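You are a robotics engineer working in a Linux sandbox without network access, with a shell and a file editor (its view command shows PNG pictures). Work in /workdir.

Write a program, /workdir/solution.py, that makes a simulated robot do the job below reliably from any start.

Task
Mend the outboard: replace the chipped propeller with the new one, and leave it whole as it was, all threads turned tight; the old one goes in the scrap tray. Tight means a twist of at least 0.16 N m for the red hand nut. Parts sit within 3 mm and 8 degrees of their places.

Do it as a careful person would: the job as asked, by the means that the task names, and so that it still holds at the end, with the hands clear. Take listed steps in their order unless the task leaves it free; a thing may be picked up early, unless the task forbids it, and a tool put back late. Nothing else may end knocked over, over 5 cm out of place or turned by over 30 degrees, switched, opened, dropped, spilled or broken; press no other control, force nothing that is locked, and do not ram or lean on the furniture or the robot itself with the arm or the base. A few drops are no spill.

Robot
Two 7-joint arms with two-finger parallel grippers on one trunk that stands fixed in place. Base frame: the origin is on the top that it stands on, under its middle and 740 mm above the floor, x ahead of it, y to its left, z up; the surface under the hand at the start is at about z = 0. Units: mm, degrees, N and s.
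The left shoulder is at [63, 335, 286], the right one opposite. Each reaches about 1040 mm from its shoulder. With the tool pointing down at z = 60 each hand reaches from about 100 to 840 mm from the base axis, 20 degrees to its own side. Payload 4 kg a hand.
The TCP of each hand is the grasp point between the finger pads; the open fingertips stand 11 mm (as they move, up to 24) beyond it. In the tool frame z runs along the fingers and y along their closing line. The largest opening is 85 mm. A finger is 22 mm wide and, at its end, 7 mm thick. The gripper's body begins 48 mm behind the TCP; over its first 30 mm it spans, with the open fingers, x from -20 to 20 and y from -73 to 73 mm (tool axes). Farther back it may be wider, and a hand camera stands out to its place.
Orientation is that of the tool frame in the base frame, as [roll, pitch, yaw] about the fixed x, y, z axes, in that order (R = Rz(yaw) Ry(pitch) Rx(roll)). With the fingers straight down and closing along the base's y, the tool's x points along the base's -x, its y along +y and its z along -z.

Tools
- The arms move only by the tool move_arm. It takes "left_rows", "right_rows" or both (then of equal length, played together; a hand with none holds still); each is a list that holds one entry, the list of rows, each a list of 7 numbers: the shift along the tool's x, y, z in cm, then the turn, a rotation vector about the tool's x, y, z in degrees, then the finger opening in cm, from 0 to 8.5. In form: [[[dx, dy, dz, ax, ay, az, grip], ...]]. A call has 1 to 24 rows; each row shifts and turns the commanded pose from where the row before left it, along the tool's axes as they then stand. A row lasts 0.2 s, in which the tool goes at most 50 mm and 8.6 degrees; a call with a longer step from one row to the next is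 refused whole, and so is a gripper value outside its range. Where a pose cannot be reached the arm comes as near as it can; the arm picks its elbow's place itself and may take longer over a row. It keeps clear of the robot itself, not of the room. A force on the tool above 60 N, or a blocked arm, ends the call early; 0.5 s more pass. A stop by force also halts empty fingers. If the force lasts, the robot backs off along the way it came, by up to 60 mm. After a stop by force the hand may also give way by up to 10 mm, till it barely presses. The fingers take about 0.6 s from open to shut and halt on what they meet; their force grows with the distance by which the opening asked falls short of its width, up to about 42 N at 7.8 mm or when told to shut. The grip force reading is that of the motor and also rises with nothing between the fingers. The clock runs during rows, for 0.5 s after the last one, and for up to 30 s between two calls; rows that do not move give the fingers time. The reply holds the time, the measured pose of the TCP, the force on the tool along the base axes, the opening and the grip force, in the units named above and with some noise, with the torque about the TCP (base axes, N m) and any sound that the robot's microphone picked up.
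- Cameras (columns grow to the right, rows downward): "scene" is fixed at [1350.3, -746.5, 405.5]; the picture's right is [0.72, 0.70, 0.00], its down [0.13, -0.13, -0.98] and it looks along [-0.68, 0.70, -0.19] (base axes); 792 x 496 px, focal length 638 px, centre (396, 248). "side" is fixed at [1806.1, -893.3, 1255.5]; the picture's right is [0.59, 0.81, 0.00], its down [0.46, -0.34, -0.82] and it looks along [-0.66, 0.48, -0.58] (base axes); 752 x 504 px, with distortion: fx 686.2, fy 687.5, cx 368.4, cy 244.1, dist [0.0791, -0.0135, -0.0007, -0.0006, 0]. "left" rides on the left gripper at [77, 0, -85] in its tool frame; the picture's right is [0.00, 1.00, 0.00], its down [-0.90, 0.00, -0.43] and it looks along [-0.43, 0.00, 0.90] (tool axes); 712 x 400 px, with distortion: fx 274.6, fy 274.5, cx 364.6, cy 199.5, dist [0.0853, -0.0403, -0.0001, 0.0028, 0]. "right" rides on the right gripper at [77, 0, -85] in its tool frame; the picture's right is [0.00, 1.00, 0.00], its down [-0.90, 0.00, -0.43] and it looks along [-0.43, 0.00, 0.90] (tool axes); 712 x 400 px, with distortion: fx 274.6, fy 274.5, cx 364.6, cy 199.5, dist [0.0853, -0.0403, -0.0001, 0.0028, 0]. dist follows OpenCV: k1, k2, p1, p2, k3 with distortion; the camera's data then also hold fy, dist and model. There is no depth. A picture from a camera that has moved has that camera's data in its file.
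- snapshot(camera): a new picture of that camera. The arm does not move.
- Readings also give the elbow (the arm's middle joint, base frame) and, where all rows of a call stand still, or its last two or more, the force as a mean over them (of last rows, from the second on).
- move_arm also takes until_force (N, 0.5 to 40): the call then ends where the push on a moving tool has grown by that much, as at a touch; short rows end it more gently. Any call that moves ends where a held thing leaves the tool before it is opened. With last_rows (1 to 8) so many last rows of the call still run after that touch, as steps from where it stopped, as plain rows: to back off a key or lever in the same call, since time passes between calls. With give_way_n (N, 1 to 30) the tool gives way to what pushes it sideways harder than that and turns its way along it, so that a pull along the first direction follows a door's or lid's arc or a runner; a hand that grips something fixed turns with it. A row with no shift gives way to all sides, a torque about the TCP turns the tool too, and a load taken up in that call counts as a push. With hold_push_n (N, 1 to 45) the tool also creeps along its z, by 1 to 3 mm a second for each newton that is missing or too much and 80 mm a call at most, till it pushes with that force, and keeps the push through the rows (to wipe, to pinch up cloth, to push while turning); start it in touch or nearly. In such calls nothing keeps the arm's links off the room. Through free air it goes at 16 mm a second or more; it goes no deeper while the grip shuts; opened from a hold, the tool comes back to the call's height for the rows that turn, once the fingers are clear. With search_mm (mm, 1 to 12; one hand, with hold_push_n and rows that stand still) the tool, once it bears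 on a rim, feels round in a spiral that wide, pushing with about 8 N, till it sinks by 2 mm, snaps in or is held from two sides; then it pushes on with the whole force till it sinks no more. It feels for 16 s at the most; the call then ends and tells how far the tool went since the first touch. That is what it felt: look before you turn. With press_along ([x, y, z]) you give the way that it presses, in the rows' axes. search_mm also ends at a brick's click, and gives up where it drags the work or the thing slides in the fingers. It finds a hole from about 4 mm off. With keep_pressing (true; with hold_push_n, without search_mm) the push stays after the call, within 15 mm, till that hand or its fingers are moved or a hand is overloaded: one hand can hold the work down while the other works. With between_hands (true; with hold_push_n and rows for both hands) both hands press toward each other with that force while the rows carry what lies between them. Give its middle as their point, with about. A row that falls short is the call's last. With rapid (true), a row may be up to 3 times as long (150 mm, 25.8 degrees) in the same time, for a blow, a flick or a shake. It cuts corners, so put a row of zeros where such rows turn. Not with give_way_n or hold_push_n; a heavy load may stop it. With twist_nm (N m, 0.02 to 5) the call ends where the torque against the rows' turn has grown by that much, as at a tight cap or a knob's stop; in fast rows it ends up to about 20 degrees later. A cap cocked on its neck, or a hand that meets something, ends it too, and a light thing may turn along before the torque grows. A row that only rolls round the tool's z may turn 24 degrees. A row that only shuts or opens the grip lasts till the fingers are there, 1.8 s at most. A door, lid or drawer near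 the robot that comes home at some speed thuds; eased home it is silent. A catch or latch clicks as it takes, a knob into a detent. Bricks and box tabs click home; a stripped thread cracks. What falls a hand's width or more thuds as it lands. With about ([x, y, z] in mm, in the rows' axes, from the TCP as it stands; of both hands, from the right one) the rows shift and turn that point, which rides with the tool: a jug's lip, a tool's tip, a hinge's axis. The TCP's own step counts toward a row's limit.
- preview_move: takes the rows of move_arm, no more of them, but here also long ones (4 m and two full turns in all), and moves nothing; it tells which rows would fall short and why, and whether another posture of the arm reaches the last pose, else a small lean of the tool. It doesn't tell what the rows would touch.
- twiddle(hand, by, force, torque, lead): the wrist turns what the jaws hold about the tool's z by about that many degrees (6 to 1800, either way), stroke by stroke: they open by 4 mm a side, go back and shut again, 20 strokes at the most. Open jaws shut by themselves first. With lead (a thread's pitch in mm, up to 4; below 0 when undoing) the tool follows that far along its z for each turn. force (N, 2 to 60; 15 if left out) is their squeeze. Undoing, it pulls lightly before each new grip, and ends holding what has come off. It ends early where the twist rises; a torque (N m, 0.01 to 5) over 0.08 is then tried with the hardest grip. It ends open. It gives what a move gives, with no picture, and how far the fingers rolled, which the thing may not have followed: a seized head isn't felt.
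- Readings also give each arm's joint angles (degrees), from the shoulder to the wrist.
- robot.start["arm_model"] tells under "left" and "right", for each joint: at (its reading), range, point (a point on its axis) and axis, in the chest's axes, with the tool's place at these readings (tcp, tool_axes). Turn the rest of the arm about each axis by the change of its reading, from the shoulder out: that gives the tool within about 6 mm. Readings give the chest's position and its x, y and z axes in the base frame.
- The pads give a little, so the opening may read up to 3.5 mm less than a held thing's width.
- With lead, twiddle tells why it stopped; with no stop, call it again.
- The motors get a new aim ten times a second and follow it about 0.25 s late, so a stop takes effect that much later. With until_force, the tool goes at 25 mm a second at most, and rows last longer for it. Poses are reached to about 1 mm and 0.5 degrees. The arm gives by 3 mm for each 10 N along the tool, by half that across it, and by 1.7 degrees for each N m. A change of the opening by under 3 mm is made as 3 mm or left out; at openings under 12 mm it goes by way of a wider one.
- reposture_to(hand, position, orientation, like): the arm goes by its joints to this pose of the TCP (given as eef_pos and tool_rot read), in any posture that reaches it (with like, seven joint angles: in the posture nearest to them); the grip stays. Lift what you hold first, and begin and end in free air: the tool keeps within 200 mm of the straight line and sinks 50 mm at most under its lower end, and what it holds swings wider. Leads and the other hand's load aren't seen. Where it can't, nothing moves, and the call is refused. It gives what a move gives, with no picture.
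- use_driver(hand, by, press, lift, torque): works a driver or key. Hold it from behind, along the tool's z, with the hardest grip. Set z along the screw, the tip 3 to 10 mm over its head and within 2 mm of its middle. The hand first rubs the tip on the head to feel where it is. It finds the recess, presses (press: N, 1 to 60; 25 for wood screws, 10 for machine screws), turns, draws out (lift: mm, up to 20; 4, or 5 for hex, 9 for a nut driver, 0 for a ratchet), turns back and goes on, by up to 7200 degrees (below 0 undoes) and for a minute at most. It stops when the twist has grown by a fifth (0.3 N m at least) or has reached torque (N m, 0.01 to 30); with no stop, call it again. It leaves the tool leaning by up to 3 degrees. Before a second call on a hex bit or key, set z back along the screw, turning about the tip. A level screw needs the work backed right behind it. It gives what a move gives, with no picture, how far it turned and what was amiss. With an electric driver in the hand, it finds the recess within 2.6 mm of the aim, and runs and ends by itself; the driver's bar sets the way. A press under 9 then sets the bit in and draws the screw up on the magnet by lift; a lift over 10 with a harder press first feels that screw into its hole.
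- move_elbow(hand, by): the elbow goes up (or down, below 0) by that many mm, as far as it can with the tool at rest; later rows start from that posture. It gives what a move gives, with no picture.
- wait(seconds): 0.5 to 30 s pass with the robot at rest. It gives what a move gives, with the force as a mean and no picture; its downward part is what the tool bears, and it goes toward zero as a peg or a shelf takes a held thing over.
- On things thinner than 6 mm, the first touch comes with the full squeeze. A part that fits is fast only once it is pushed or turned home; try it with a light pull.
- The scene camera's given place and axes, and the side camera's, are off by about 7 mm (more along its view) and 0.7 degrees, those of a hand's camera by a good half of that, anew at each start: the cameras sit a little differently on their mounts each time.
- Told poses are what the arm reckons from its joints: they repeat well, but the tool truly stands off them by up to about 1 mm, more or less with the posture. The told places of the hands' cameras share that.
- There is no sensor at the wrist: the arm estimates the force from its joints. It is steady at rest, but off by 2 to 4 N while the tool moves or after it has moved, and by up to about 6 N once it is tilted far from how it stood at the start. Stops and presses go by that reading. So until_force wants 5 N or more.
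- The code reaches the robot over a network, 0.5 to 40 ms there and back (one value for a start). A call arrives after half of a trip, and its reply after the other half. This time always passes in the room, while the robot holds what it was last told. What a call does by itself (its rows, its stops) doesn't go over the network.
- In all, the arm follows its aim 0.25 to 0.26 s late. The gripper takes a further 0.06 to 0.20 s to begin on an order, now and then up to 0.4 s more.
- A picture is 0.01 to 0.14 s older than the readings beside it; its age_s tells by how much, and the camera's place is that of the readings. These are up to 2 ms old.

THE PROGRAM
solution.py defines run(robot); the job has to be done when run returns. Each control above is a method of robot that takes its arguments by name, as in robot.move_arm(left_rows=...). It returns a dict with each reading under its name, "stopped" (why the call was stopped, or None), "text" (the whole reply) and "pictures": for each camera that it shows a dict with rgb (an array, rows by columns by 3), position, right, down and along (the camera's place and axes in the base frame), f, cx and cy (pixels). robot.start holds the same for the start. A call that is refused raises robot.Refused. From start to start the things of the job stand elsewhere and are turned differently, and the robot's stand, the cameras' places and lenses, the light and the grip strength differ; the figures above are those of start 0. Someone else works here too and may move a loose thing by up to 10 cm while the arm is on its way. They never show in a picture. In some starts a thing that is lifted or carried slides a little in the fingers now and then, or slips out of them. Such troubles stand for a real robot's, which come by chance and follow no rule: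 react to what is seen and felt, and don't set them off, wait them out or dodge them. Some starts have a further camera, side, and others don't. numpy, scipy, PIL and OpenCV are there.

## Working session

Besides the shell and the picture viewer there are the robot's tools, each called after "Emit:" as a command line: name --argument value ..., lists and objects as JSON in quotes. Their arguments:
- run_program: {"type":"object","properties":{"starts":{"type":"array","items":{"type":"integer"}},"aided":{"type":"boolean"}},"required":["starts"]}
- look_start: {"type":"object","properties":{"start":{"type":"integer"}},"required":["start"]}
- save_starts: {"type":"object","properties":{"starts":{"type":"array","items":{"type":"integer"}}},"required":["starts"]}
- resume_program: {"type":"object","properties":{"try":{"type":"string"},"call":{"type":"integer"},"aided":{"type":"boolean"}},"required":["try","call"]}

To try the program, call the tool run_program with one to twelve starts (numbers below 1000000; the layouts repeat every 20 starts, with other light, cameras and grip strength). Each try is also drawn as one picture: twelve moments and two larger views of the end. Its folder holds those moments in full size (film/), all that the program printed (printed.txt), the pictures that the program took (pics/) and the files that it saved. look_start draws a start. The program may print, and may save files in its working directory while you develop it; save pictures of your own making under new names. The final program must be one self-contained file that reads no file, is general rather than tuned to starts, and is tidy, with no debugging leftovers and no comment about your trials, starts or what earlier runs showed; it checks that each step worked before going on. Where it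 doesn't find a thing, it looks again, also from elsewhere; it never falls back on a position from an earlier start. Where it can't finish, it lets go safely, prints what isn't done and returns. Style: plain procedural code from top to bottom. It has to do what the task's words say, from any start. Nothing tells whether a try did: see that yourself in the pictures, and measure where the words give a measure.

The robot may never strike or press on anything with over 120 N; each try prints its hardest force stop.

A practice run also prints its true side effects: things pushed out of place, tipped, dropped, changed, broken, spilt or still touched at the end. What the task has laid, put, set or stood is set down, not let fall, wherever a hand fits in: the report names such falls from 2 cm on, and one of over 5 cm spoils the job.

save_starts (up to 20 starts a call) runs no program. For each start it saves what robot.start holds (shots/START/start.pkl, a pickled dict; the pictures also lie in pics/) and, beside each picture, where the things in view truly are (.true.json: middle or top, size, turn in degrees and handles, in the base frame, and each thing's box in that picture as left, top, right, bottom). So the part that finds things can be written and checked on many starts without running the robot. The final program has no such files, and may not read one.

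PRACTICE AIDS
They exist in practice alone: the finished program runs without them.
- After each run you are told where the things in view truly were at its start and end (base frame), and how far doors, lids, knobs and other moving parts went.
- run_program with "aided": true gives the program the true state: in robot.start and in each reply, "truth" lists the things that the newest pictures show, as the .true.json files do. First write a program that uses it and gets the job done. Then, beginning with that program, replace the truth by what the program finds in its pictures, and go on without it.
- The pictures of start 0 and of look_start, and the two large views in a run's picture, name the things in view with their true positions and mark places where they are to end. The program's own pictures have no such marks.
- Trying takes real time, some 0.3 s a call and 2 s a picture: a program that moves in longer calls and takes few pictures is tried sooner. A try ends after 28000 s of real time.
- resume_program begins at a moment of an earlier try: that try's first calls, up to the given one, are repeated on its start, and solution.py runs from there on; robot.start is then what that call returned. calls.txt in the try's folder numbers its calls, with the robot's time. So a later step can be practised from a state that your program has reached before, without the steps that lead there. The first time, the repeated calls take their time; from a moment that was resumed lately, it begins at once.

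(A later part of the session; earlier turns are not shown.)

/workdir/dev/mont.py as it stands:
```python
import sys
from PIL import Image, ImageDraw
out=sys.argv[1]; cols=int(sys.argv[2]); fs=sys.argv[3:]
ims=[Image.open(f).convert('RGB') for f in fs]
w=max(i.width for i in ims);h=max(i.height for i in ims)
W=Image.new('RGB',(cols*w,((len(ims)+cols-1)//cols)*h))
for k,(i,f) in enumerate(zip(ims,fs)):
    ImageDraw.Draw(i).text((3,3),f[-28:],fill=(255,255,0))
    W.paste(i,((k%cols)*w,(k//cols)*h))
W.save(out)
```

```bash
cd /workdir; d=$(ls -d runs/* | tail -1); cat $d/printed.txt | cut -c1-260;python3 dev/mont.py dev/m.png 2 $(ls $d/pics/*right.png | tail -2)
```

```text
above t 5.4 [499.6, -15.0, 341.7] [179.8, 0.0, -112.2] F [0.4, -0.6, 0.2] T [0.1, 0.08, -0.08] gap 50.5 0.2 j [10.3, 60.2, -104.0, 53.7, 71.6, 117.6, 175.5] stop None
zero t 6.2 [499.4, -15.0, 341.9] [179.9, 0.0, -112.2] F [0.2, -0.8, 0.2] T [0.14, 0.06, -0.08] gap 50.5 0.1 j [10.3, 60.1, -103.9, 53.8, 71.5, 117.6, 175.5] stop None
zero t 6.9 [499.4, -15.0, 341.9] [179.9, 0.0, -112.2] F [0.2, -0.7, 0.3] T [0.13, 0.06, -0.09] gap 50.5 0.0 j [10.3, 60.1, -103.9, 53.8, 71.5, 117.6, 175.5] stop None
zero t 7.6 [499.4, -15.0, 341.9] [179.9, 0.0, -112.2] F [0.3, -0.5, 0.3] T [0.1, 0.07, -0.09] gap 50.5 0.1 j [10.3, 60.1, -103.9, 53.8, 71.5, 117.6, 175.5] stop None
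x.3 t 8.3 [499.4, -15.0, 341.9] [179.9, 0.0, -112.2] F [0.2, -0.6, 0.2] T [0.11, 0.06, -0.09] gap 50.5 0.0 j [10.3, 60.1, -103.9, 53.8, 71.5, 117.6, 175.5] stop None
x.3 t 9.1 [499.4, -15.0, 340.8] [179.9, -0.1, -112.2] F [0.3, -0.3, 0.3] T [0.04, 0.09, -0.12] gap 50.5 0.1 j [10.2, 60.2, -103.8, 53.9, 71.5, 117.5, 175.4] stop None
x.3 t 9.8 [499.4, -15.0, 340.8] [179.9, -0.1, -112.2] F [0.2, -0.4, 0.4] T [0.05, 0.08, -0.11] gap 50.5 0.0 j [10.2, 60.2, -103.8, 53.9, 71.5, 117.5, 175.4] stop None
x.3 t 10.5 [499.3, -15.0, 340.8] [-179.9, 0.4, -112.2] F [0.2, -0.3, 0.1] T [0.05, 0.07, -0.12] gap 50.5 0.1 j [9.8, 60.2, -104.1, 54.7, 71.5, 117.0, 175.0] stop None
zero t 11.2 [499.3, -15.1, 340.9] [-179.9, 0.4, -112.2] F [0.3, -0.3, 0.3] T [0.04, 0.08, -0.11] gap 50.5 0.1 j [9.8, 60.2, -104.1, 54.7, 71.5, 117.0, 175.0] stop None
zero t 12.0 [499.3, -15.1, 340.8] [-179.9, 0.3, -112.2] F [0.3, -0.1, 0.3] T [0.02, 0.09, -0.11] gap 50.5 0.2 j [9.8, 60.2, -104.1, 54.7, 71.5, 117.0, 175.0] stop None
corr t 12.7 [499.9, -14.3, 339.9] [-179.9, 0.3, -112.2] F [0.3, 0.0, 0.1] T [0.04, 0.04, -0.09] gap 50.5 0.1 j [9.9, 60.2, -103.9, 54.6, 71.6, 116.9, 175.1] stop None
corr t 13.4 [500.2, -13.4, 338.4] [-179.9, 0.3, -111.7] F [0.0, -0.1, 0.9] T [0.01, -0.02, -0.1] gap 50.5 0.0 j [10.2, 60.9, -105.1, 54.6, 72.7, 117.5, 175.3] stop None
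corr t 14.2 [500.4, -12.3, 336.6] [-179.7, 0.8, -111.2] F [-0.3, 0.1, 0.3] T [-0.07, -0.07, -0.1] gap 50.5 0.2 j [9.8, 61.0, -105.3, 55.6, 72.7, 116.8, 175.3] stop None
down t 14.9 [500.8, -10.8, 332.3] [-179.7, 0.8, -110.7] F [0.2, 0.6, 0.0] T [-0.1, 0.05, -0.06] gap 50.5 0.1 j [10.1, 62.2, -106.8, 56.0, 74.3, 117.5, 175.2] stop None
zero t 15.6 [500.9, -10.8, 332.4] [-179.7, 0.8, -110.7] F [0.1, 0.6, -0.2] T [-0.11, 0.04, -0.06] gap 50.5 0.1 j [10.1, 62.1, -106.8, 56.0, 74.3, 117.5, 175.2] stop None
zero t 16.3 [500.9, -10.8, 332.4] [-179.7, 0.8, -110.7] F [-0.1, 0.7, 0.1] T [-0.11, 0.0, -0.06] gap 50.5 0.0 j [10.1, 62.1, -106.8, 56.0, 74.3, 117.5, 175.2] stop None
corr t 17.1 [501.7, -9.7, 328.8] [-179.7, 0.8, -110.2] F [0.6, 0.5, 0.4] T [-0.06, 0.06, -0.03] gap 50.5 0.0 j [10.0, 62.5, -106.7, 56.3, 74.4, 117.1, 175.5] stop None
shut t 18.4 [501.6, -9.7, 329.0] [-179.7, 0.8, -110.2] F [0.6, 0.5, 0.2] T [-0.07, 0.06, -0.04] gap 0.0 33.4 j [10.0, 62.5, -106.7, 56.3, 74.4, 117.1, 175.5] stop None
   EXTRA [] {'stopped': None}
pull t 19.6 [501.6, -10.1, 331.0] [-179.7, 0.8, -110.2] F [0.8, 1.2, 0.4] T [-0.17, 0.06, -0.1] gap 0.0 34.0 j [10.1, 62.2, -106.6, 56.0, 74.3, 117.3, 175.7] stop None
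   EXTRA [] {'stopped': None}
   TRUE ('black cone cap', [550.0, 30.0, 225.0], 0.0, 0)
pull t 20.7 [500.7, -10.1, 332.0] [-179.7, 0.8, -110.2] F [0.6, 1.0, 0.3] T [-0.13, 0.03, -0.07] gap 0.0 33.9 j [10.2, 62.1, -106.6, 55.9, 74.2, 117.4, 175.7] stop None
   EXTRA [] {'stopped': None}
   TRUE ('black cone cap', [550.0, 30.0, 225.0], 0.0, 0)
pull t 22.0 [500.4, -9.8, 334.4] [-179.5, 1.3, -110.2] F [1.0, 0.5, 0.3] T [-0.03, 0.09, -0.07] gap 0.0 33.1 j [9.9, 61.9, -106.8, 56.3, 74.2, 117.1, 175.5] stop None
   EXTRA [] {'stopped': None}
   TRUE ('black cone cap', [550.0, 30.0, 225.0], 0.0, 0)
pull t 23.2 [499.8, -10.5, 336.1] [-179.5, 1.2, -110.2] F [1.0, 0.9, 0.4] T [-0.12, 0.07, -0.07] gap 0.0 34.3 j [9.9, 61.7, -106.8, 56.2, 74.0, 117.2, 175.5] stop None
   EXTRA [] {'stopped': None}
   TRUE ('black cone cap', [550.0, 30.0, 225.0], 0.0, 0)
pull t 24.5 [499.7, -10.5, 337.3] [-179.5, 1.2, -110.2] F [0.7, 1.0, 0.5] T [-0.12, 0.04, -0.06] gap 0.0 33.6 j [10.0, 61.6, -106.8, 56.0, 74.0, 117.3, 175.6] stop None
   EXTRA [] {'stopped': None}
   TRUE ('black cone cap', [550.0, 30.0, 225.0], 0.0, 0)
pull t 25.2 [499.7, -10.5, 337.3] [-179.5, 1.2, -110.2] F [0.9, 0.8, 0.4] T [-0.1, 0.06, -0.06] gap 0.0 34.3 j [10.0, 61.6, -106.8, 56.0, 74.0, 117.3, 175.6] stop None
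   EXTRA [] {'stopped': None}
   TRUE ('black cone cap', [550.0, 30.0, 225.0], 0.0, 0)
pull t 26.4 [499.0, -9.8, 339.2] [-179.5, 1.2, -110.2] F [1.0, 1.3, -0.1] T [-0.17, 0.08, -0.1] gap 0.0 33.8 j [10.2, 61.4, -106.8, 55.7, 73.9, 117.4, 175.6] stop None
   EXTRA [] {'stopped': None}
   TRUE ('black cone cap', [550.0, 30.0, 225.0], 0.0, 0)
pull t 28.2 [498.4, -10.0, 341.4] [-179.5, 1.2, -110.2] F [0.8, 0.8, 0.0] T [-0.06, 0.05, -0.07] gap 0.0 33.7 j [10.2, 61.2, -106.7, 55.5, 73.8, 117.6, 175.7] stop None
   EXTRA [] {'stopped': None}
   TRUE ('black cone cap', [550.0, 30.0, 225.0], 0.0, 0)
pull t 29.7 [498.4, -10.0, 341.5] [-179.5, 1.2, -110.2] F [0.9, 0.7, 0.0] T [-0.05, 0.05, -0.06] gap 0.0 33.5 j [10.2, 61.2, -106.7, 55.5, 73.8, 117.6, 175.7] stop None
   EXTRA [] {'stopped': None}
   TRUE ('black cone cap', [550.0, 30.0, 225.0], 0.0, 0)
```

View /workdir/dev/m.png

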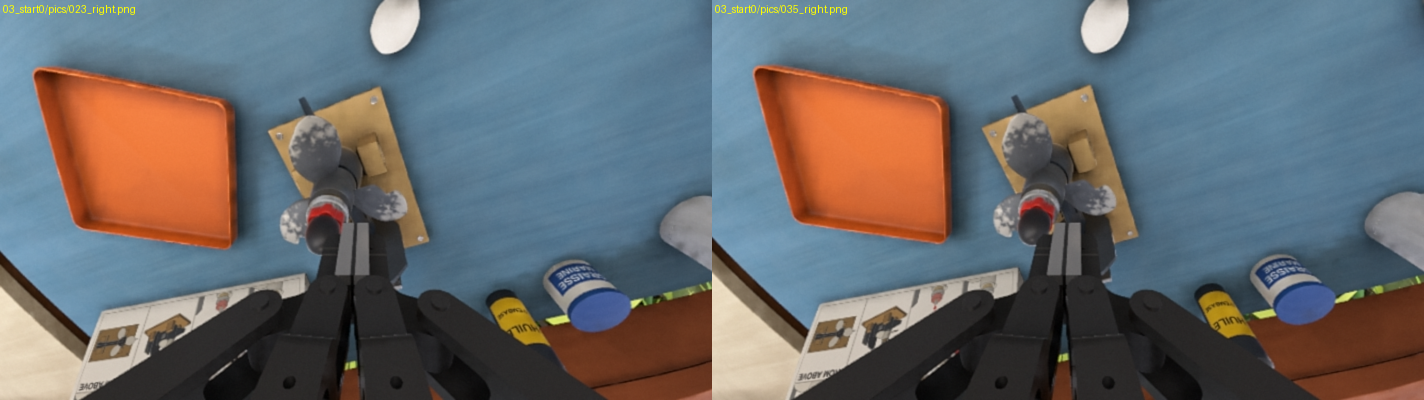

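```bash
cd /workdir; cat > dev/lib0.py <<'E'
import math, time, pickle
import numpy as np, cv2
from scipy.spatial.transform import Rotation as Rot

def rot(rpy): return Rot.from_euler('xyz', rpy, degrees=True).as_matrix()
def Rz(a): return Rot.from_euler('z', a, degrees=True).as_matrix()
def down(psi, tilt=0.0):
    return Rz(psi) @ np.diag([1.,-1,-1]) @ Rot.from_euler('y', tilt, degrees=True).as_matrix()
S={}
SH={'left':np.array([60,330.]),'right':np.array([60,-330.])}
def wrap(a): return (a+180)%360-180
def azim(h,p): d=np.array(p[:2])-SH[h]; return math.degrees(math.atan2(d[1],d[0]))
def init(robot):
    S['robot']=robot; S['last']=robot.start
    S['grip']={h:min(85,robot.start[h+'_finger_gap']) for h in('left','right')}
def pose(h):
    r=S['last']; return np.array(r[h+'_eef_pos'],float), rot(r[h+'_tool_rot'])
def heading(h):
    p,R=pose(h); psi=math.degrees(math.atan2(R[0,1],-R[1,1]))
    g=azim(h,p)+S['last'][h+'_joint angles'][6]*(1 if h=='right' else -1)
    return g+wrap(psi-g)
def show(tag,h,r=None):
    r=r or S['last']
    print(tag,'t',r['time_s'],r[h+'_eef_pos'],r[h+'_tool_rot'],'F',r[h+'_contact_force'],'T',r[h+'_wrist_torque'],'gap',r[h+'_finger_gap'],r[h+'_gripper_force'],'j',[round(x) for x in r[h+'_joint angles']],r['stopped'] or '')
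    e=[l for l in r['text'].split('\n') if not l.startswith(('left_','right_','chest','time','right joints','left joints'))]
    if e: print('     EXTRA',e)
def play(h,rows,**kw):
    for i in range(0,len(rows),24):
        S['last']=S['robot'].move_arm(**{h+'_rows':[rows[i:i+24]]},**kw)
        if S['last']['stopped']: break
    return S['last']
def go(h,p1,psi=None,tilt=0,grip=None,step=45,turn=8,still=0,**kw):
    p,R=pose(h); p1=np.array(p1,float); psi0=heading(h)
    if psi is None: psi=psi0
    if grip is not None: S['grip'][h]=grip
    e0=Rot.from_matrix(down(psi0).T@R).as_rotvec(); e1=np.radians([0,tilt,0])
    n=max(1,math.ceil(np.linalg.norm(p1-p)/step),math.ceil(math.hypot(psi-psi0,np.degrees(np.linalg.norm(e1-e0)))/turn))
    rows=[]
    for i in range(1,n+1):
        Rn=down(psi0+(psi-psi0)*i/n)@Rot.from_rotvec(e0+(e1-e0)*i/n).as_matrix()
        rows.append([float(x) for x in [*(R.T@(p1-p)/n/10),*np.degrees(Rot.from_matrix(R.T@Rn).as_rotvec()),S['grip'][h]/10]]); R=Rn
    return play(h,rows+[[0,0,0,0,0,0,S['grip'][h]/10]]*still,**kw)
def jaws(h,g):
    S['grip'][h]=g
    return play(h,[[0,0,0,0,0,0,g/10]])
def snap(c):
    r=S['robot'].snapshot(camera=c); return r
def truth(name,r=None):
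    r=r or S['robot'].start
    for x in r['truth']:
        if x['name']==name: return x
def rel(h,d,n=1,still=0,**kw):
    p,R=pose(h); d=R.T@np.array(d,float)/n/10; g=S['grip'][h]/10
    return play(h,[[*map(float,d),0,0,0,g]]*n+[[0,0,0,0,0,0,g]]*still,**kw)
def tr(name,r=None):
    t=truth(name,r or S['last']); print('     TRUE',t and (name,t['centre'],t['yaw'],t['tilt']))
E
cat dev/lib0.py > solution.py; cat >> solution.py <<'E'
def run(robot):
    init(robot)
    sh=np.array(truth('red hand nut')['centre'][:2]); 
    h='right'
    go('left',[300,330,440],-120)
    psi=40
    go(h,[*sh,300],psi,grip=50); show('above',h)
    for i in range(2): rel(h,[0,0,0]); show('zero',h)
    for i in range(4): rel(h,[0.3,0,0]); show('x.3',h)
    for i in range(1): rel(h,[0,0,0]); show('zero',h)
    for i in range(3): go(h,[*sh,300],psi); show('corr',h)
    go(h,[*sh,235],psi,step=20); show('down',h)
    for i in range(1): rel(h,[0,0,0]); show('zero',h)
    go(h,[*sh,235],psi); show('corr',h)
    r=jaws(h,0); show('shut',h); snap(h)
    for i in range(6):
        r=rel(h,[0,0,2],1,2); show('pull',h); tr('black cone cap',r)
    r=rel(h,[0,0,30],3,2); show('pull',h); r=snap(h);tr('black cone cap',r)
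E
```

```text
(no output)
```

Emit:
run_program --starts '[0]' --aided true

```text
start 0: the program ran to its end; ended at 27 s after 25 calls; force stops 0; side effects: prop cone is still touched; picture: runs/004_start0/film.png
truly, at the start (base frame, mm): new propeller middle [406.0, -156.0, 26.0], turned 26.0 degrees; brass spacer middle [550.0, 30.0, 176.0], turned 0.0 degrees; zinc anode ring middle [550.0, 30.0, 188.0], turned 0.0 degrees; red hand nut middle [550.0, 30.0, 201.0], turned 0.0 degrees; black cone cap middle [550.0, 30.0, 225.0], turned 0.0 degrees; chipped propeller middle [554.0, 16.0, 144.0], turned 0.0 degrees; scrap tray top [825.0, -54.0, 4.0], turned -31.0 degrees; gear oil bottle middle [370.0, 410.0, 96.0], turned 0.0 degrees
truly, at the end (base frame, mm): new propeller middle [406.0, -156.0, 26.0], turned 26.0 degrees; brass spacer middle [550.0, 30.0, 176.0], turned 0.0 degrees; zinc anode ring middle [550.0, 30.0, 188.0], turned 0.0 degrees; red hand nut middle [550.0, 30.0, 201.0], turned 0.0 degrees; black cone cap middle [550.0, 31.0, 267.0], turned 0.0 degrees; chipped propeller middle [554.0, 16.0, 144.0], turned 0.0 degrees; scrap tray top [825.0, -54.0, 4.0], turned -31.0 degrees; gear oil bottle middle [370.0, 410.0, 96.0], turned 0.0 degrees; scrap tray middle [825.0, -54.0, 15.0], turned -31.0 degrees; marine grease tub middle [250.0, 390.0, 40.0], turned 0.0 degrees
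F [0.4, 1.2, -0.1] T [-0.24, 0.18, -0.07] gap 50.5 0.0 j [43, 45, 20, 41, -14, 96, 10] 
corr t 12.1 [549.2, 30.0, 300.5] [179.7, -0.3, 39.9] F [0.1, 1.0, -0.1] T [-0.19, 0.12, -0.14] gap 50.5 0.1 j [43, 44, 20, 43, -14, 94, 10] 
corr t 12.8 [550.7, 30.2, 299.2] [-179.8, 0.3, 39.9] F [0.2, 0.4, 0.2] T [0.03, 0.04, -0.09] gap 50.5 0.0 j [43, 45, 20, 41, -14, 96, 10] 
corr t 13.6 [549.9, 29.6, 300.8] [179.7, -0.3, 40.4] F [-0.2, 0.5, -0.3] T [0.02, 0.02, -0.09] gap 50.5 0.0 j [43, 44, 20, 43, -14, 94, 11] 
down t 14.9 [549.3, 30.0, 234.3] [-179.7, -0.1, 39.9] F [0.8, 1.5, 0.0] T [-0.2, 0.13, -0.01] gap 50.5 0.1 j [44, 45, 19, 54, -14, 83, 11] 
zero t 15.6 [549.6, 30.2, 235.0] [-179.7, -0.1, 39.9] F [0.6, 1.6, 0.0] T [-0.25, 0.1, -0.01] gap 50.5 0.1 j [44, 45, 19, 54, -14, 83, 11] 
corr t 16.3 [549.9, 30.4, 235.4] [179.7, 0.3, 39.9] F [0.9, 2.3, -0.2] T [-0.37, 0.13, 0.01] gap 50.5 0.0 j [44, 45, 19, 53, -13, 84, 11] 
shut t 17.4 [550.0, 30.2, 235.2] [179.7, 0.3, 39.9] F [0.6, 2.0, -0.1] T [-0.31, 0.11, -0.03] gap 27.6 41.6 j [44, 45, 19, 53, -13, 84, 11] 
pull t 18.6 [550.0, 30.2, 235.3] [179.7, 0.3, 39.9] F [1.3, 2.4, -4.8] T [-0.31, 0.12, -0.03] gap 27.6 42.0 j [44, 45, 19, 53, -13, 84, 11] 
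     TRUE ('black cone cap', [550.0, 30.0, 225.0], 0.0, 0)
pull t 19.7 [550.0, 30.2, 235.3] [179.7, 0.3, 39.9] F [1.1, 2.7, -10.9] T [-0.31, 0.06, -0.05] gap 27.6 41.7 j [44, 45, 19, 53, -13, 84, 11] 
     TRUE ('black cone cap', [550.0, 30.0, 225.0], 0.0, 0)
pull t 20.9 [550.1, 30.2, 235.2] [179.7, 0.3, 39.8] F [1.3, 2.7, -14.2] T [-0.3, 0.09, -0.06] gap 27.6 41.9 j [44, 45, 19, 53, -13, 84, 11] 
     TRUE ('black cone cap', [550.0, 30.0, 225.0], 0.0, 0)
pull t 22.0 [550.1, 30.2, 235.2] [179.7, 0.4, 39.8] F [1.1, 2.7, -17.2] T [-0.25, 0.04, -0.04] gap 27.6 41.8 j [44, 45, 19, 52, -13, 84, 11] 
     TRUE ('black cone cap', [550.0, 30.0, 225.0], 0.0, 0)
pull t 23.9 [549.9, 30.0, 244.4] [179.7, 0.3, 39.9] F [0.4, 1.1, -0.4] T [-0.14, 0.04, -0.07] gap 27.6 41.5 j [44, 45, 19, 51, -13, 86, 11] 
     EXTRA ['heard: pop']
     TRUE ('black cone cap', [550.0, 30.0, 234.0], 0.0, 0)
pull t 25.0 [550.1, 29.9, 246.1] [179.7, 0.3, 39.9] F [-0.5, 1.3, -0.9] T [-0.16, -0.14, -0.08] gap 27.6 41.5 j [44, 45, 19, 51, -13, 86, 11] 
     TRUE ('black cone cap', [550.0, 30.0, 236.0], 0.0, 0)
pull t 27.3 [550.5, 30.8, 277.8] [179.7, 0.2, 39.9] F [-0.4, 1.7, 0.2] T [-0.34, -0.07, -0.11] gap 27.6 41.9 j [44, 45, 21, 46, -14, 91, 11] 
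     TRUE ('black cone cap', [550.0, 31.0, 267.0], 0.0, 0)
```

```bash
cd /workdir; d=$(ls -d runs/* | tail -1); head -18 $d/printed.txt | cut -c1-200;python3 dev/mont.py dev/m.png 2 $(ls $d/pics/*right.png | tail -2)
```

```text
above t 6.3 [550.2, 29.3, 300.6] [-179.8, 0.4, 39.7] F [1.0, 1.4, -0.3] T [-0.2, 0.25, -0.1] gap 50.5 0.2 j [43, 45, 20, 41, -14, 96, 10] 
zero t 7.0 [550.5, 29.7, 300.5] [-179.8, 0.3, 39.9] F [0.9, 1.2, -0.2] T [-0.16, 0.2, -0.09] gap 50.5 0.1 j [43, 45, 20, 41, -14, 96, 10] 
zero t 7.7 [550.5, 29.6, 300.7] [-179.8, 0.2, 39.9] F [0.6, 1.2, -0.2] T [-0.16, 0.16, -0.1] gap 50.5 0.0 j [43, 45, 20, 41, -14, 96, 10] 
x.3 t 8.5 [550.5, 29.6, 300.6] [-179.8, 0.3, 39.9] F [0.7, 1.3, -0.4] T [-0.17, 0.17, -0.09] gap 50.5 0.1 j [43, 45, 20, 41, -14, 96, 10] 
x.3 t 9.2 [550.5, 29.6, 300.6] [-179.8, 0.3, 39.9] F [0.6, 1.4, -0.2] T [-0.18, 0.16, -0.1] gap 50.5 0.0 j [43, 45, 20, 41, -14, 96, 10] 
x.3 t 9.9 [550.5, 29.6, 300.6] [-179.8, 0.3, 39.9] F [0.7, 1.2, -0.3] T [-0.17, 0.17, -0.1] gap 50.5 0.1 j [43, 45, 20, 41, -14, 96, 10] 
x.3 t 10.6 [551.8, 29.6, 300.3] [-179.8, 0.3, 39.9] F [0.4, 1.4, -0.1] T [-0.26, 0.18, -0.07] gap 50.5 0.1 j [43, 45, 20, 41, -14, 96, 10] 
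zero t 11.4 [551.8, 29.7, 300.3] [-179.8, 0.3, 39.9] F [0.4, 1.2, -0.1] T [-0.24, 0.18, -0.07] gap 50.5 0.0 j [43, 45, 20, 41, -14, 96, 10] 
corr t 12.1 [549.2, 30.0, 300.5] [179.7, -0.3, 39.9] F [0.1, 1.0, -0.1] T [-0.19, 0.12, -0.14] gap 50.5 0.1 j [43, 44, 20, 43, -14, 94, 10] 
corr t 12.8 [550.7, 30.2, 299.2] [-179.8, 0.3, 39.9] F [0.2, 0.4, 0.2] T [0.03, 0.04, -0.09] gap 50.5 0.0 j [43, 45, 20, 41, -14, 96, 10] 
corr t 13.6 [549.9, 29.6, 300.8] [179.7, -0.3, 40.4] F [-0.2, 0.5, -0.3] T [0.02, 0.02, -0.09] gap 50.5 0.0 j [43, 44, 20, 43, -14, 94, 11] 
down t 14.9 [549.3, 30.0, 234.3] [-179.7, -0.1, 39.9] F [0.8, 1.5, 0.0] T [-0.2, 0.13, -0.01] gap 50.5 0.1 j [44, 45, 19, 54, -14, 83, 11] 
zero t 15.6 [549.6, 30.2, 235.0] [-179.7, -0.1, 39.9] F [0.6, 1.6, 0.0] T [-0.25, 0.1, -0.01] gap 50.5 0.1 j [44, 45, 19, 54, -14, 83, 11] 
corr t 16.3 [549.9, 30.4, 235.4] [179.7, 0.3, 39.9] F [0.9, 2.3, -0.2] T [-0.37, 0.13, 0.01] gap 50.5 0.0 j [44, 45, 19, 53, -13, 84, 11] 
shut t 17.4 [550.0, 30.2, 235.2] [179.7, 0.3, 39.9] F [0.6, 2.0, -0.1] T [-0.31, 0.11, -0.03] gap 27.6 41.6 j [44, 45, 19, 53, -13, 84, 11] 
pull t 18.6 [550.0, 30.2, 235.3] [179.7, 0.3, 39.9] F [1.3, 2.4, -4.8] T [-0.31, 0.12, -0.03] gap 27.6 42.0 j [44, 45, 19, 53, -13, 84, 11] 
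     TRUE ('black cone cap', [550.0, 30.0, 225.0], 0.0, 0)
pull t 19.7 [550.0, 30.2, 235.3] [179.7, 0.3, 39.9] F [1.1, 2.7, -10.9] T [-0.31, 0.06, -0.05] gap 27.6 41.7 j [44, 45, 19, 53, -13, 84, 11] 
```

View /workdir/dev/m.png

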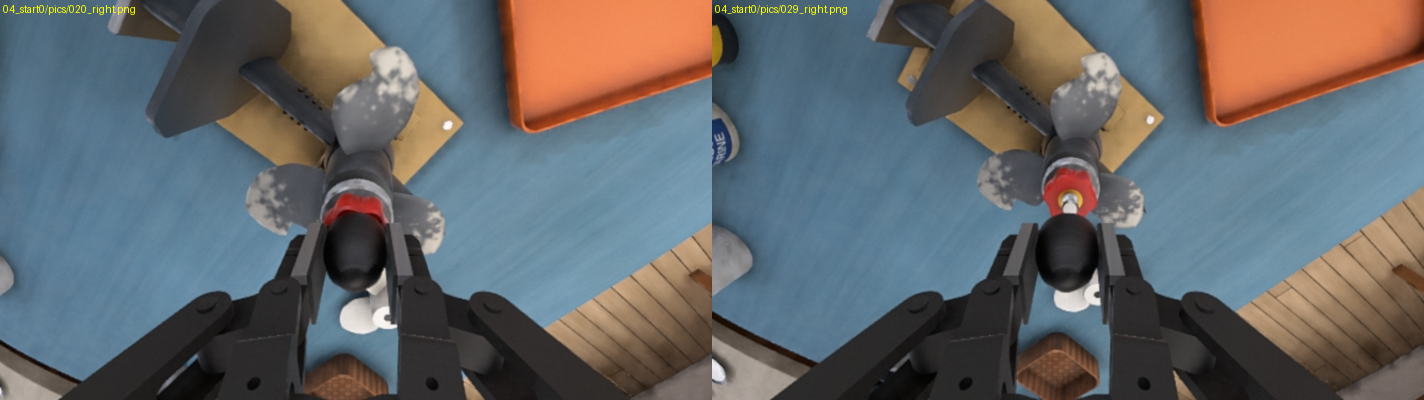

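```bash
cd /workdir; python3 - <<'E'
s=open('dev/lib0.py').read()
s=s.replace("""    S['grip']={h""","""    S['cmd']={h:meas(h) for h in('left','right')}
    S['grip']={h""")
s=s.replace("""def pose(h):
    r=S['last']""","""def pose(h): return S['cmd'][h]
def sync(h): S['cmd'][h]=meas(h)
def meas(h):
    r=S['last']""")
s=s.replace("""        if S['last']['stopped']: break
""","""        if S['last']['stopped']: sync(h); break
        p,R=pose(h)
        for r in rows[i:i+24]:
            p=p+R@np.array(r[:3])*10; R=R@Rot.from_rotvec(np.radians(r[3:6])).as_matrix()
        S['cmd'][h]=p,R
""")
s+='''
def tip(gap): return 11+math.sqrt(57.5**2-(37-(85-gap)/2)**2)-44
def tw(h,**kw):
    S['last']=S['robot'].twiddle(hand=h,**kw); sync(h); S['grip'][h]=S['last'][h+'_finger_gap']; return S['last']
'''
open('dev/lib0.py','w').write(s)
E
cat dev/lib0.py > solution.py; cat >> solution.py <<'E'
def run(robot):
    init(robot)
    sh=np.array(truth('red hand nut')['centre'][:2]); 
    h='right'
    go('left',[300,330,440],-120)
    psi=40
    go(h,[*sh,300],psi,grip=50)
    go(h,[*sh,235],psi,step=20,still=1); show('down',h)
    r=jaws(h,0); show('shut',h)
    go(h,[*sh,275],psi,step=4); show('up',h)
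    go(h,[550,-150,275]); go(h,[550,-150,35]); snap(h)
    go(h,[550,-150,18],step=2,until_force=5); show('touch',h); tr('black cone cap')
    rel(h,[0,0,0]); show('zero',h)
    jaws(h,50); show('open',h); go(h,[550,-150,80]); snap(h);tr('black cone cap'); go(h,[550,-150,275]); 
    go(h,[sh[0]-50*math.cos(math.radians(psi)),sh[1]-50*math.sin(math.radians(psi)),260]); snap(h)
    go(h,[sh[0]-30*math.cos(math.radians(psi)),sh[1]-30*math.sin(math.radians(psi)),250]); snap(h)
    go(h,[*sh,260]); snap(h)
    go(h,[*sh,218.5],step=20,still=1); snap(h); show('nut',h)
    jaws(h,0); show('shut',h); snap(h)
    for i in range(6):
        r=tw(h,by=-360,lead=-2,force=30,torque=1.0); show('tw',h); tr('red hand nut')
    snap(h)
E
```

```text
(no output)
```

Emit:
run_program --starts '[0]' --aided true

```text
start 0: the program ran to its end; ended at 282 s after 31 calls; force stops 0; side effects: none; picture: runs/005_start0/film.png
truly, at the start (base frame, mm): new propeller middle [406.0, -156.0, 26.0], turned 26.0 degrees; brass spacer middle [550.0, 30.0, 176.0], turned 0.0 degrees; zinc anode ring middle [550.0, 30.0, 188.0], turned 0.0 degrees; red hand nut middle [550.0, 30.0, 201.0], turned 0.0 degrees; black cone cap middle [550.0, 30.0, 225.0], turned 0.0 degrees; chipped propeller middle [554.0, 16.0, 144.0], turned 0.0 degrees; scrap tray top [825.0, -54.0, 4.0], turned -31.0 degrees; gear oil bottle middle [370.0, 410.0, 96.0], turned 0.0 degrees
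truly, at the end (base frame, mm): new propeller middle [406.0, -156.0, 26.0], turned 26.0 degrees; brass spacer middle [550.0, 30.0, 176.0], turned 0.0 degrees; zinc anode ring middle [550.0, 30.0, 188.0], turned 0.0 degrees; red hand nut middle [550.0, 30.0, 210.0], turned -5.0 degrees; black cone cap middle [550.0, -151.0, 15.0], turned 0.0 degrees; chipped propeller middle [554.0, 16.0, 144.0], turned 0.0 degrees; scrap tray top [825.0, -54.0, 4.0], turned -31.0 degrees; scrap tray middle [825.0, -54.0, 15.0], turned -31.0 degrees; gear oil bottle middle [370.0, 410.0, 96.0], turned 0.0 degrees; marine grease tub middle [250.0, 390.0, 40.0], turned 0.0 degrees
44, 36] stopped in row 8 (right hand): the force on the tool changed by as much as was asked; the commanded pose now lies on the row's line, as far along as the tool got
     EXTRA ["stopped in row 8 (right hand): the force on the tool changed by as much as was asked; the commanded pose now lies on the row's line, as far along as the tool got"]
     TRUE ('black cone cap', [550.0, -151.0, 15.0], 0.0, 0)
zero t 18.2 [550.3, -150.9, 25.7] [-179.8, 0.0, 40.0] F [0.1, 1.9, 0.2] T [-0.37, 0.0, 0.03] gap 27.6 41.7 j [30, 48, 18, 91, -19, 44, 36] 
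open t 19.5 [550.3, -150.9, 25.6] [-179.8, 0.0, 40.0] F [0.0, 2.0, -0.1] T [-0.36, -0.04, 0.04] gap 49.6 0.0 j [30, 48, 18, 91, -19, 44, 36] 
     TRUE ('black cone cap', [550.0, -151.0, 15.0], 0.0, 0)
nut t 28.7 [549.5, 31.3, 218.4] [179.6, 0.0, 40.0] F [0.7, 1.4, -0.7] T [-0.18, 0.18, -0.07] gap 49.6 0.1 j [45, 46, 20, 55, -14, 81, 12] 
shut t 30.3 [550.3, 30.3, 218.7] [179.4, -0.1, 40.0] F [2.4, -0.1, -0.4] T [-0.29, 0.16, -0.08] gap 33.5 41.5 j [45, 46, 20, 55, -14, 81, 12] 
tw t 71.3 [549.3, 29.8, 220.7] [179.5, 0.3, 40.0] F [0.3, 2.2, 0.5] T [-0.22, 0.04, -0.08] gap 49.9 0.1 j [40, 45, 8, 54, -5, 81, 7] 
     EXTRA ['fingers rolled: -360.0', 'strokes: 4']
     TRUE ('red hand nut', [550.0, 30.0, 203.0], -4.0, 0)
tw t 112.7 [549.4, 29.9, 222.3] [179.0, 0.6, 40.5] F [0.2, 1.2, -0.7] T [-0.12, 0.0, -0.05] gap 48.7 0.1 j [38, 45, 2, 54, -1, 82, 4] 
     EXTRA ['fingers rolled: -360.0', 'strokes: 4']
     TRUE ('red hand nut', [550.0, 30.0, 204.0], -4.0, 0)
tw t 153.9 [549.5, 30.2, 224.6] [178.1, 0.8, 40.5] F [1.4, 1.6, -0.2] T [-0.27, 0.12, -0.12] gap 48.7 0.0 j [37, 46, 0, 53, 2, 82, 3] 
     EXTRA ['fingers rolled: -360.0', 'strokes: 4']
     TRUE ('red hand nut', [550.0, 30.0, 206.0], -5.0, 0)
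tw t 198.2 [549.5, 30.2, 225.6] [178.0, 0.7, 40.6] F [0.9, 1.7, 0.2] T [-0.27, 0.0, -0.15] gap 49.3 0.0 j [36, 46, -2, 53, 4, 82, 2] 
     EXTRA ['fingers rolled: -360.0', 'strokes: 4']
     TRUE ('red hand nut', [550.0, 30.0, 207.0], -4.0, 0)
tw t 240.7 [549.8, 30.5, 227.5] [178.1, 0.6, 40.7] F [0.8, 0.7, 1.1] T [-0.06, -0.03, -0.05] gap 48.7 0.0 j [36, 45, -3, 53, 4, 82, 2] 
     EXTRA ['fingers rolled: -360.0', 'strokes: 4']
     TRUE ('red hand nut', [550.0, 30.0, 209.0], -4.0, 0)
tw t 281.9 [549.2, 30.4, 229.6] [177.3, 0.7, 40.9] F [1.7, 1.1, 0.8] T [-0.08, 0.17, -0.06] gap 49.3 0.0 j [36, 45, -3, 52, 5, 83, 2] 
     EXTRA ['fingers rolled: -360.0', 'strokes: 4']
     TRUE ('red hand nut', [550.0, 30.0, 210.0], -5.0, 0)
```

```bash
cd /workdir; d=$(ls -d runs/* | tail -1); head -18 $d/printed.txt | cut -c1-300;python3 dev/mont.py dev/m.png 2 $(ls $d/pics/*right.png | tail -8)
```

```text
down t 8.0 [550.3, 29.5, 234.9] [-179.9, 0.0, 40.0] F [0.9, 1.4, -0.3] T [-0.19, 0.1, -0.14] gap 50.5 0.1 j [44, 45, 20, 53, -14, 84, 12] 
shut t 9.6 [550.0, 29.7, 235.0] [-179.9, 0.0, 40.0] F [1.1, 1.5, 0.0] T [-0.19, 0.16, -0.16] gap 27.9 41.9 j [44, 45, 20, 53, -14, 84, 12] 
up t 12.1 [549.9, 29.7, 275.7] [-179.9, 0.0, 40.0] F [0.5, 0.8, -0.5] T [-0.11, 0.15, -0.2] gap 27.9 42.1 j [43, 44, 19, 47, -14, 90, 11] 
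     EXTRA ['heard: pop']
touch t 17.4 [550.1, -151.0, 25.7] [-179.8, 0.0, 40.0] F [-0.1, 1.6, 0.2] T [-0.33, -0.01, 0.04] gap 27.6 42.4 j [30, 48, 18, 91, -19, 44, 36] stopped in row 8 (right hand): the force on the tool changed by as much as was asked; the commanded pose now lies on the row's line, as far along as the tool
     EXTRA ["stopped in row 8 (right hand): the force on the tool changed by as much as was asked; the commanded pose now lies on the row's line, as far along as the tool got"]
     TRUE ('black cone cap', [550.0, -151.0, 15.0], 0.0, 0)
zero t 18.2 [550.3, -150.9, 25.7] [-179.8, 0.0, 40.0] F [0.1, 1.9, 0.2] T [-0.37, 0.0, 0.03] gap 27.6 41.7 j [30, 48, 18, 91, -19, 44, 36] 
open t 19.5 [550.3, -150.9, 25.6] [-179.8, 0.0, 40.0] F [0.0, 2.0, -0.1] T [-0.36, -0.04, 0.04] gap 49.6 0.0 j [30, 48, 18, 91, -19, 44, 36] 
     TRUE ('black cone cap', [550.0, -151.0, 15.0], 0.0, 0)
nut t 28.7 [549.5, 31.3, 218.4] [179.6, 0.0, 40.0] F [0.7, 1.4, -0.7] T [-0.18, 0.18, -0.07] gap 49.6 0.1 j [45, 46, 20, 55, -14, 81, 12] 
shut t 30.3 [550.3, 30.3, 218.7] [179.4, -0.1, 40.0] F [2.4, -0.1, -0.4] T [-0.29, 0.16, -0.08] gap 33.5 41.5 j [45, 46, 20, 55, -14, 81, 12] 
tw t 71.3 [549.3, 29.8, 220.7] [179.5, 0.3, 40.0] F [0.3, 2.2, 0.5] T [-0.22, 0.04, -0.08] gap 49.9 0.1 j [40, 45, 8, 54, -5, 81, 7] 
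     EXTRA ['fingers rolled: -360.0', 'strokes: 4']
     TRUE ('red hand nut', [550.0, 30.0, 203.0], -4.0, 0)
tw t 112.7 [549.4, 29.9, 222.3] [179.0, 0.6, 40.5] F [0.2, 1.2, -0.7] T [-0.12, 0.0, -0.05] gap 48.7 0.1 j [38, 45, 2, 54, -1, 82, 4] 
     EXTRA ['fingers rolled: -360.0', 'strokes: 4']
     TRUE ('red hand nut', [550.0, 30.0, 204.0], -4.0, 0)
```

View /workdir/dev/m.png

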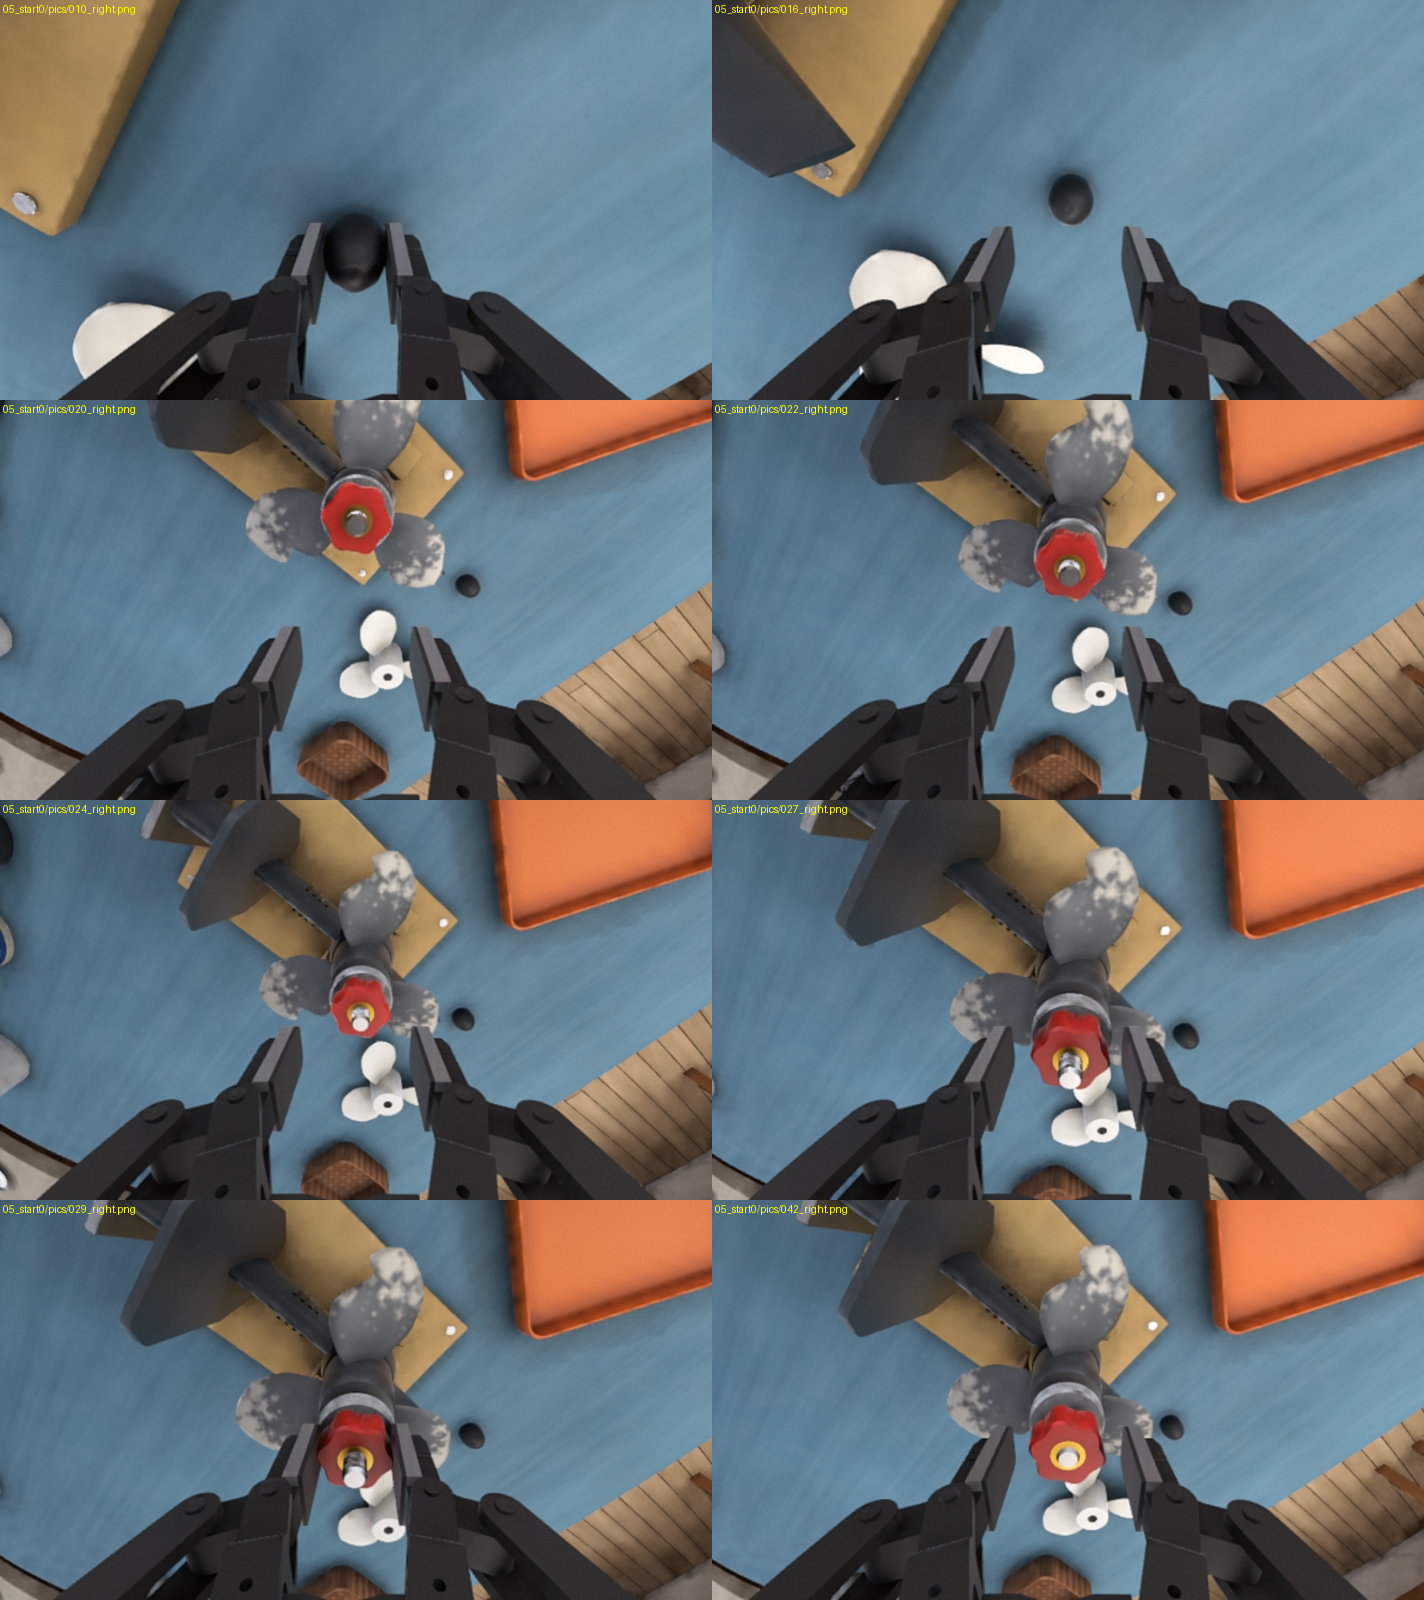

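```bash
cd /workdir; cat dev/lib0.py > solution.py; cat >> solution.py <<'E'
def run(robot):
    init(robot)
    h='right'; sh=np.array([550,30.]); psi=40
    go(h,[*sh,227.5],psi,still=1); show('re',h)
    for i in range(14):
        t=time.time()
        r=tw(h,by=-360,lead=-1.5,force=30); show('tw',h); tr('red hand nut'); print(time.time()-t)
        if r['right_finger_gap']<40: break
    snap(h)
    r=rel(h,[0,0,3],3,2); show('pull',h); snap(h);tr('red hand nut')
    r=rel(h,[0,0,40],8,2); show('pull',h); snap(h);tr('red hand nut')
E
tail -3 runs/005_start0/calls.txt
```

```text
29 240.7 s twiddle
30 281.9 s twiddle
31 282.0 s snapshot
```

Emit:
resume_program --try "005_start0" --call 30 --aided true

```text
start 0: the program ran to its end; ended at 296 s after 7 calls; force stops 0; side effects: none; picture: runs/006_start0/film.png
truly, at the start (base frame, mm): new propeller middle [406.0, -156.0, 26.0], turned 26.0 degrees; brass spacer middle [550.0, 30.0, 176.0], turned 0.0 degrees; zinc anode ring middle [550.0, 30.0, 188.0], turned 0.0 degrees; red hand nut middle [550.0, 30.0, 201.0], turned 0.0 degrees; black cone cap middle [550.0, 30.0, 225.0], turned 0.0 degrees; chipped propeller middle [554.0, 16.0, 144.0], turned 0.0 degrees; scrap tray top [825.0, -54.0, 4.0], turned -31.0 degrees; gear oil bottle middle [370.0, 410.0, 96.0], turned 0.0 degrees
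truly, at the end (base frame, mm): new propeller middle [406.0, -156.0, 26.0], turned 26.0 degrees; brass spacer middle [550.0, 30.0, 176.0], turned 0.0 degrees; zinc anode ring middle [550.0, 30.0, 188.0], turned 0.0 degrees; red hand nut middle [550.0, 30.0, 210.0], turned 165.0 degrees; black cone cap middle [550.0, -151.0, 15.0], turned 0.0 degrees; chipped propeller middle [554.0, 16.0, 144.0], turned 0.0 degrees; scrap tray top [825.0, -54.0, 4.0], turned -31.0 degrees; gear oil bottle middle [370.0, 410.0, 96.0], turned 0.0 degrees; scrap tray middle [825.0, -54.0, 15.0], turned -31.0 degrees; marine grease tub middle [250.0, 390.0, 40.0], turned 0.0 degrees
re t 282.9 [550.4, 29.4, 227.8] [180.0, 0.0, 40.0] F [0.7, 1.1, 0.2] T [-0.17, 0.0, 0.01] gap 49.3 0.0 j [34, 45, -4, 54, 3, 82, 2] 
tw t 292.3 [549.8, 29.6, 233.1] [179.8, 0.1, -150.0] F [-0.6, 0.7, 0.3] T [-0.21, -0.13, -0.14] gap 32.9 42.0 j [21, 50, -40, 52, 29, 86, 158] it has come off its thread and is still held
     EXTRA ['fingers rolled: -170.0', 'strokes: 2', 'stopped: it has come off its thread and is still held']
     TRUE ('red hand nut', [550.0, 30.0, 216.0], 165.0, 0)
12.827958345413208
pull t 293.8 [549.5, 29.2, 236.6] [179.8, 0.1, -150.0] F [-0.1, 0.7, 0.3] T [-0.14, 0.0, -0.13] gap 32.9 0.4 j [21, 50, -40, 52, 29, 86, 159] 
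     TRUE ('red hand nut', [550.0, 30.0, 210.0], 165.0, 0)
pull t 296.4 [549.4, 29.3, 276.1] [179.8, 0.1, -150.0] F [0.5, 1.4, -0.4] T [-0.12, 0.03, -0.08] gap 32.9 0.1 j [23, 49, -40, 46, 29, 93, 160] 
     TRUE ('red hand nut', [550.0, 30.0, 210.0], 165.0, 0)
```

```bash
cd /workdir; d=$(ls -d runs/* | tail -1); cat $d/printed.txt | cut -c1-300;python3 dev/mont.py dev/m.png 2 $(ls $d/pics/*right.png | tail -3)
```

```text
re t 282.9 [550.4, 29.4, 227.8] [180.0, 0.0, 40.0] F [0.7, 1.1, 0.2] T [-0.17, 0.0, 0.01] gap 49.3 0.0 j [34, 45, -4, 54, 3, 82, 2] 
tw t 292.3 [549.8, 29.6, 233.1] [179.8, 0.1, -150.0] F [-0.6, 0.7, 0.3] T [-0.21, -0.13, -0.14] gap 32.9 42.0 j [21, 50, -40, 52, 29, 86, 158] it has come off its thread and is still held
     EXTRA ['fingers rolled: -170.0', 'strokes: 2', 'stopped: it has come off its thread and is still held']
     TRUE ('red hand nut', [550.0, 30.0, 216.0], 165.0, 0)
12.827958345413208
pull t 293.8 [549.5, 29.2, 236.6] [179.8, 0.1, -150.0] F [-0.1, 0.7, 0.3] T [-0.14, 0.0, -0.13] gap 32.9 0.4 j [21, 50, -40, 52, 29, 86, 159] 
     TRUE ('red hand nut', [550.0, 30.0, 210.0], 165.0, 0)
pull t 296.4 [549.4, 29.3, 276.1] [179.8, 0.1, -150.0] F [0.5, 1.4, -0.4] T [-0.12, 0.03, -0.08] gap 32.9 0.1 j [23, 49, -40, 46, 29, 93, 160] 
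     TRUE ('red hand nut', [550.0, 30.0, 210.0], 165.0, 0)
```

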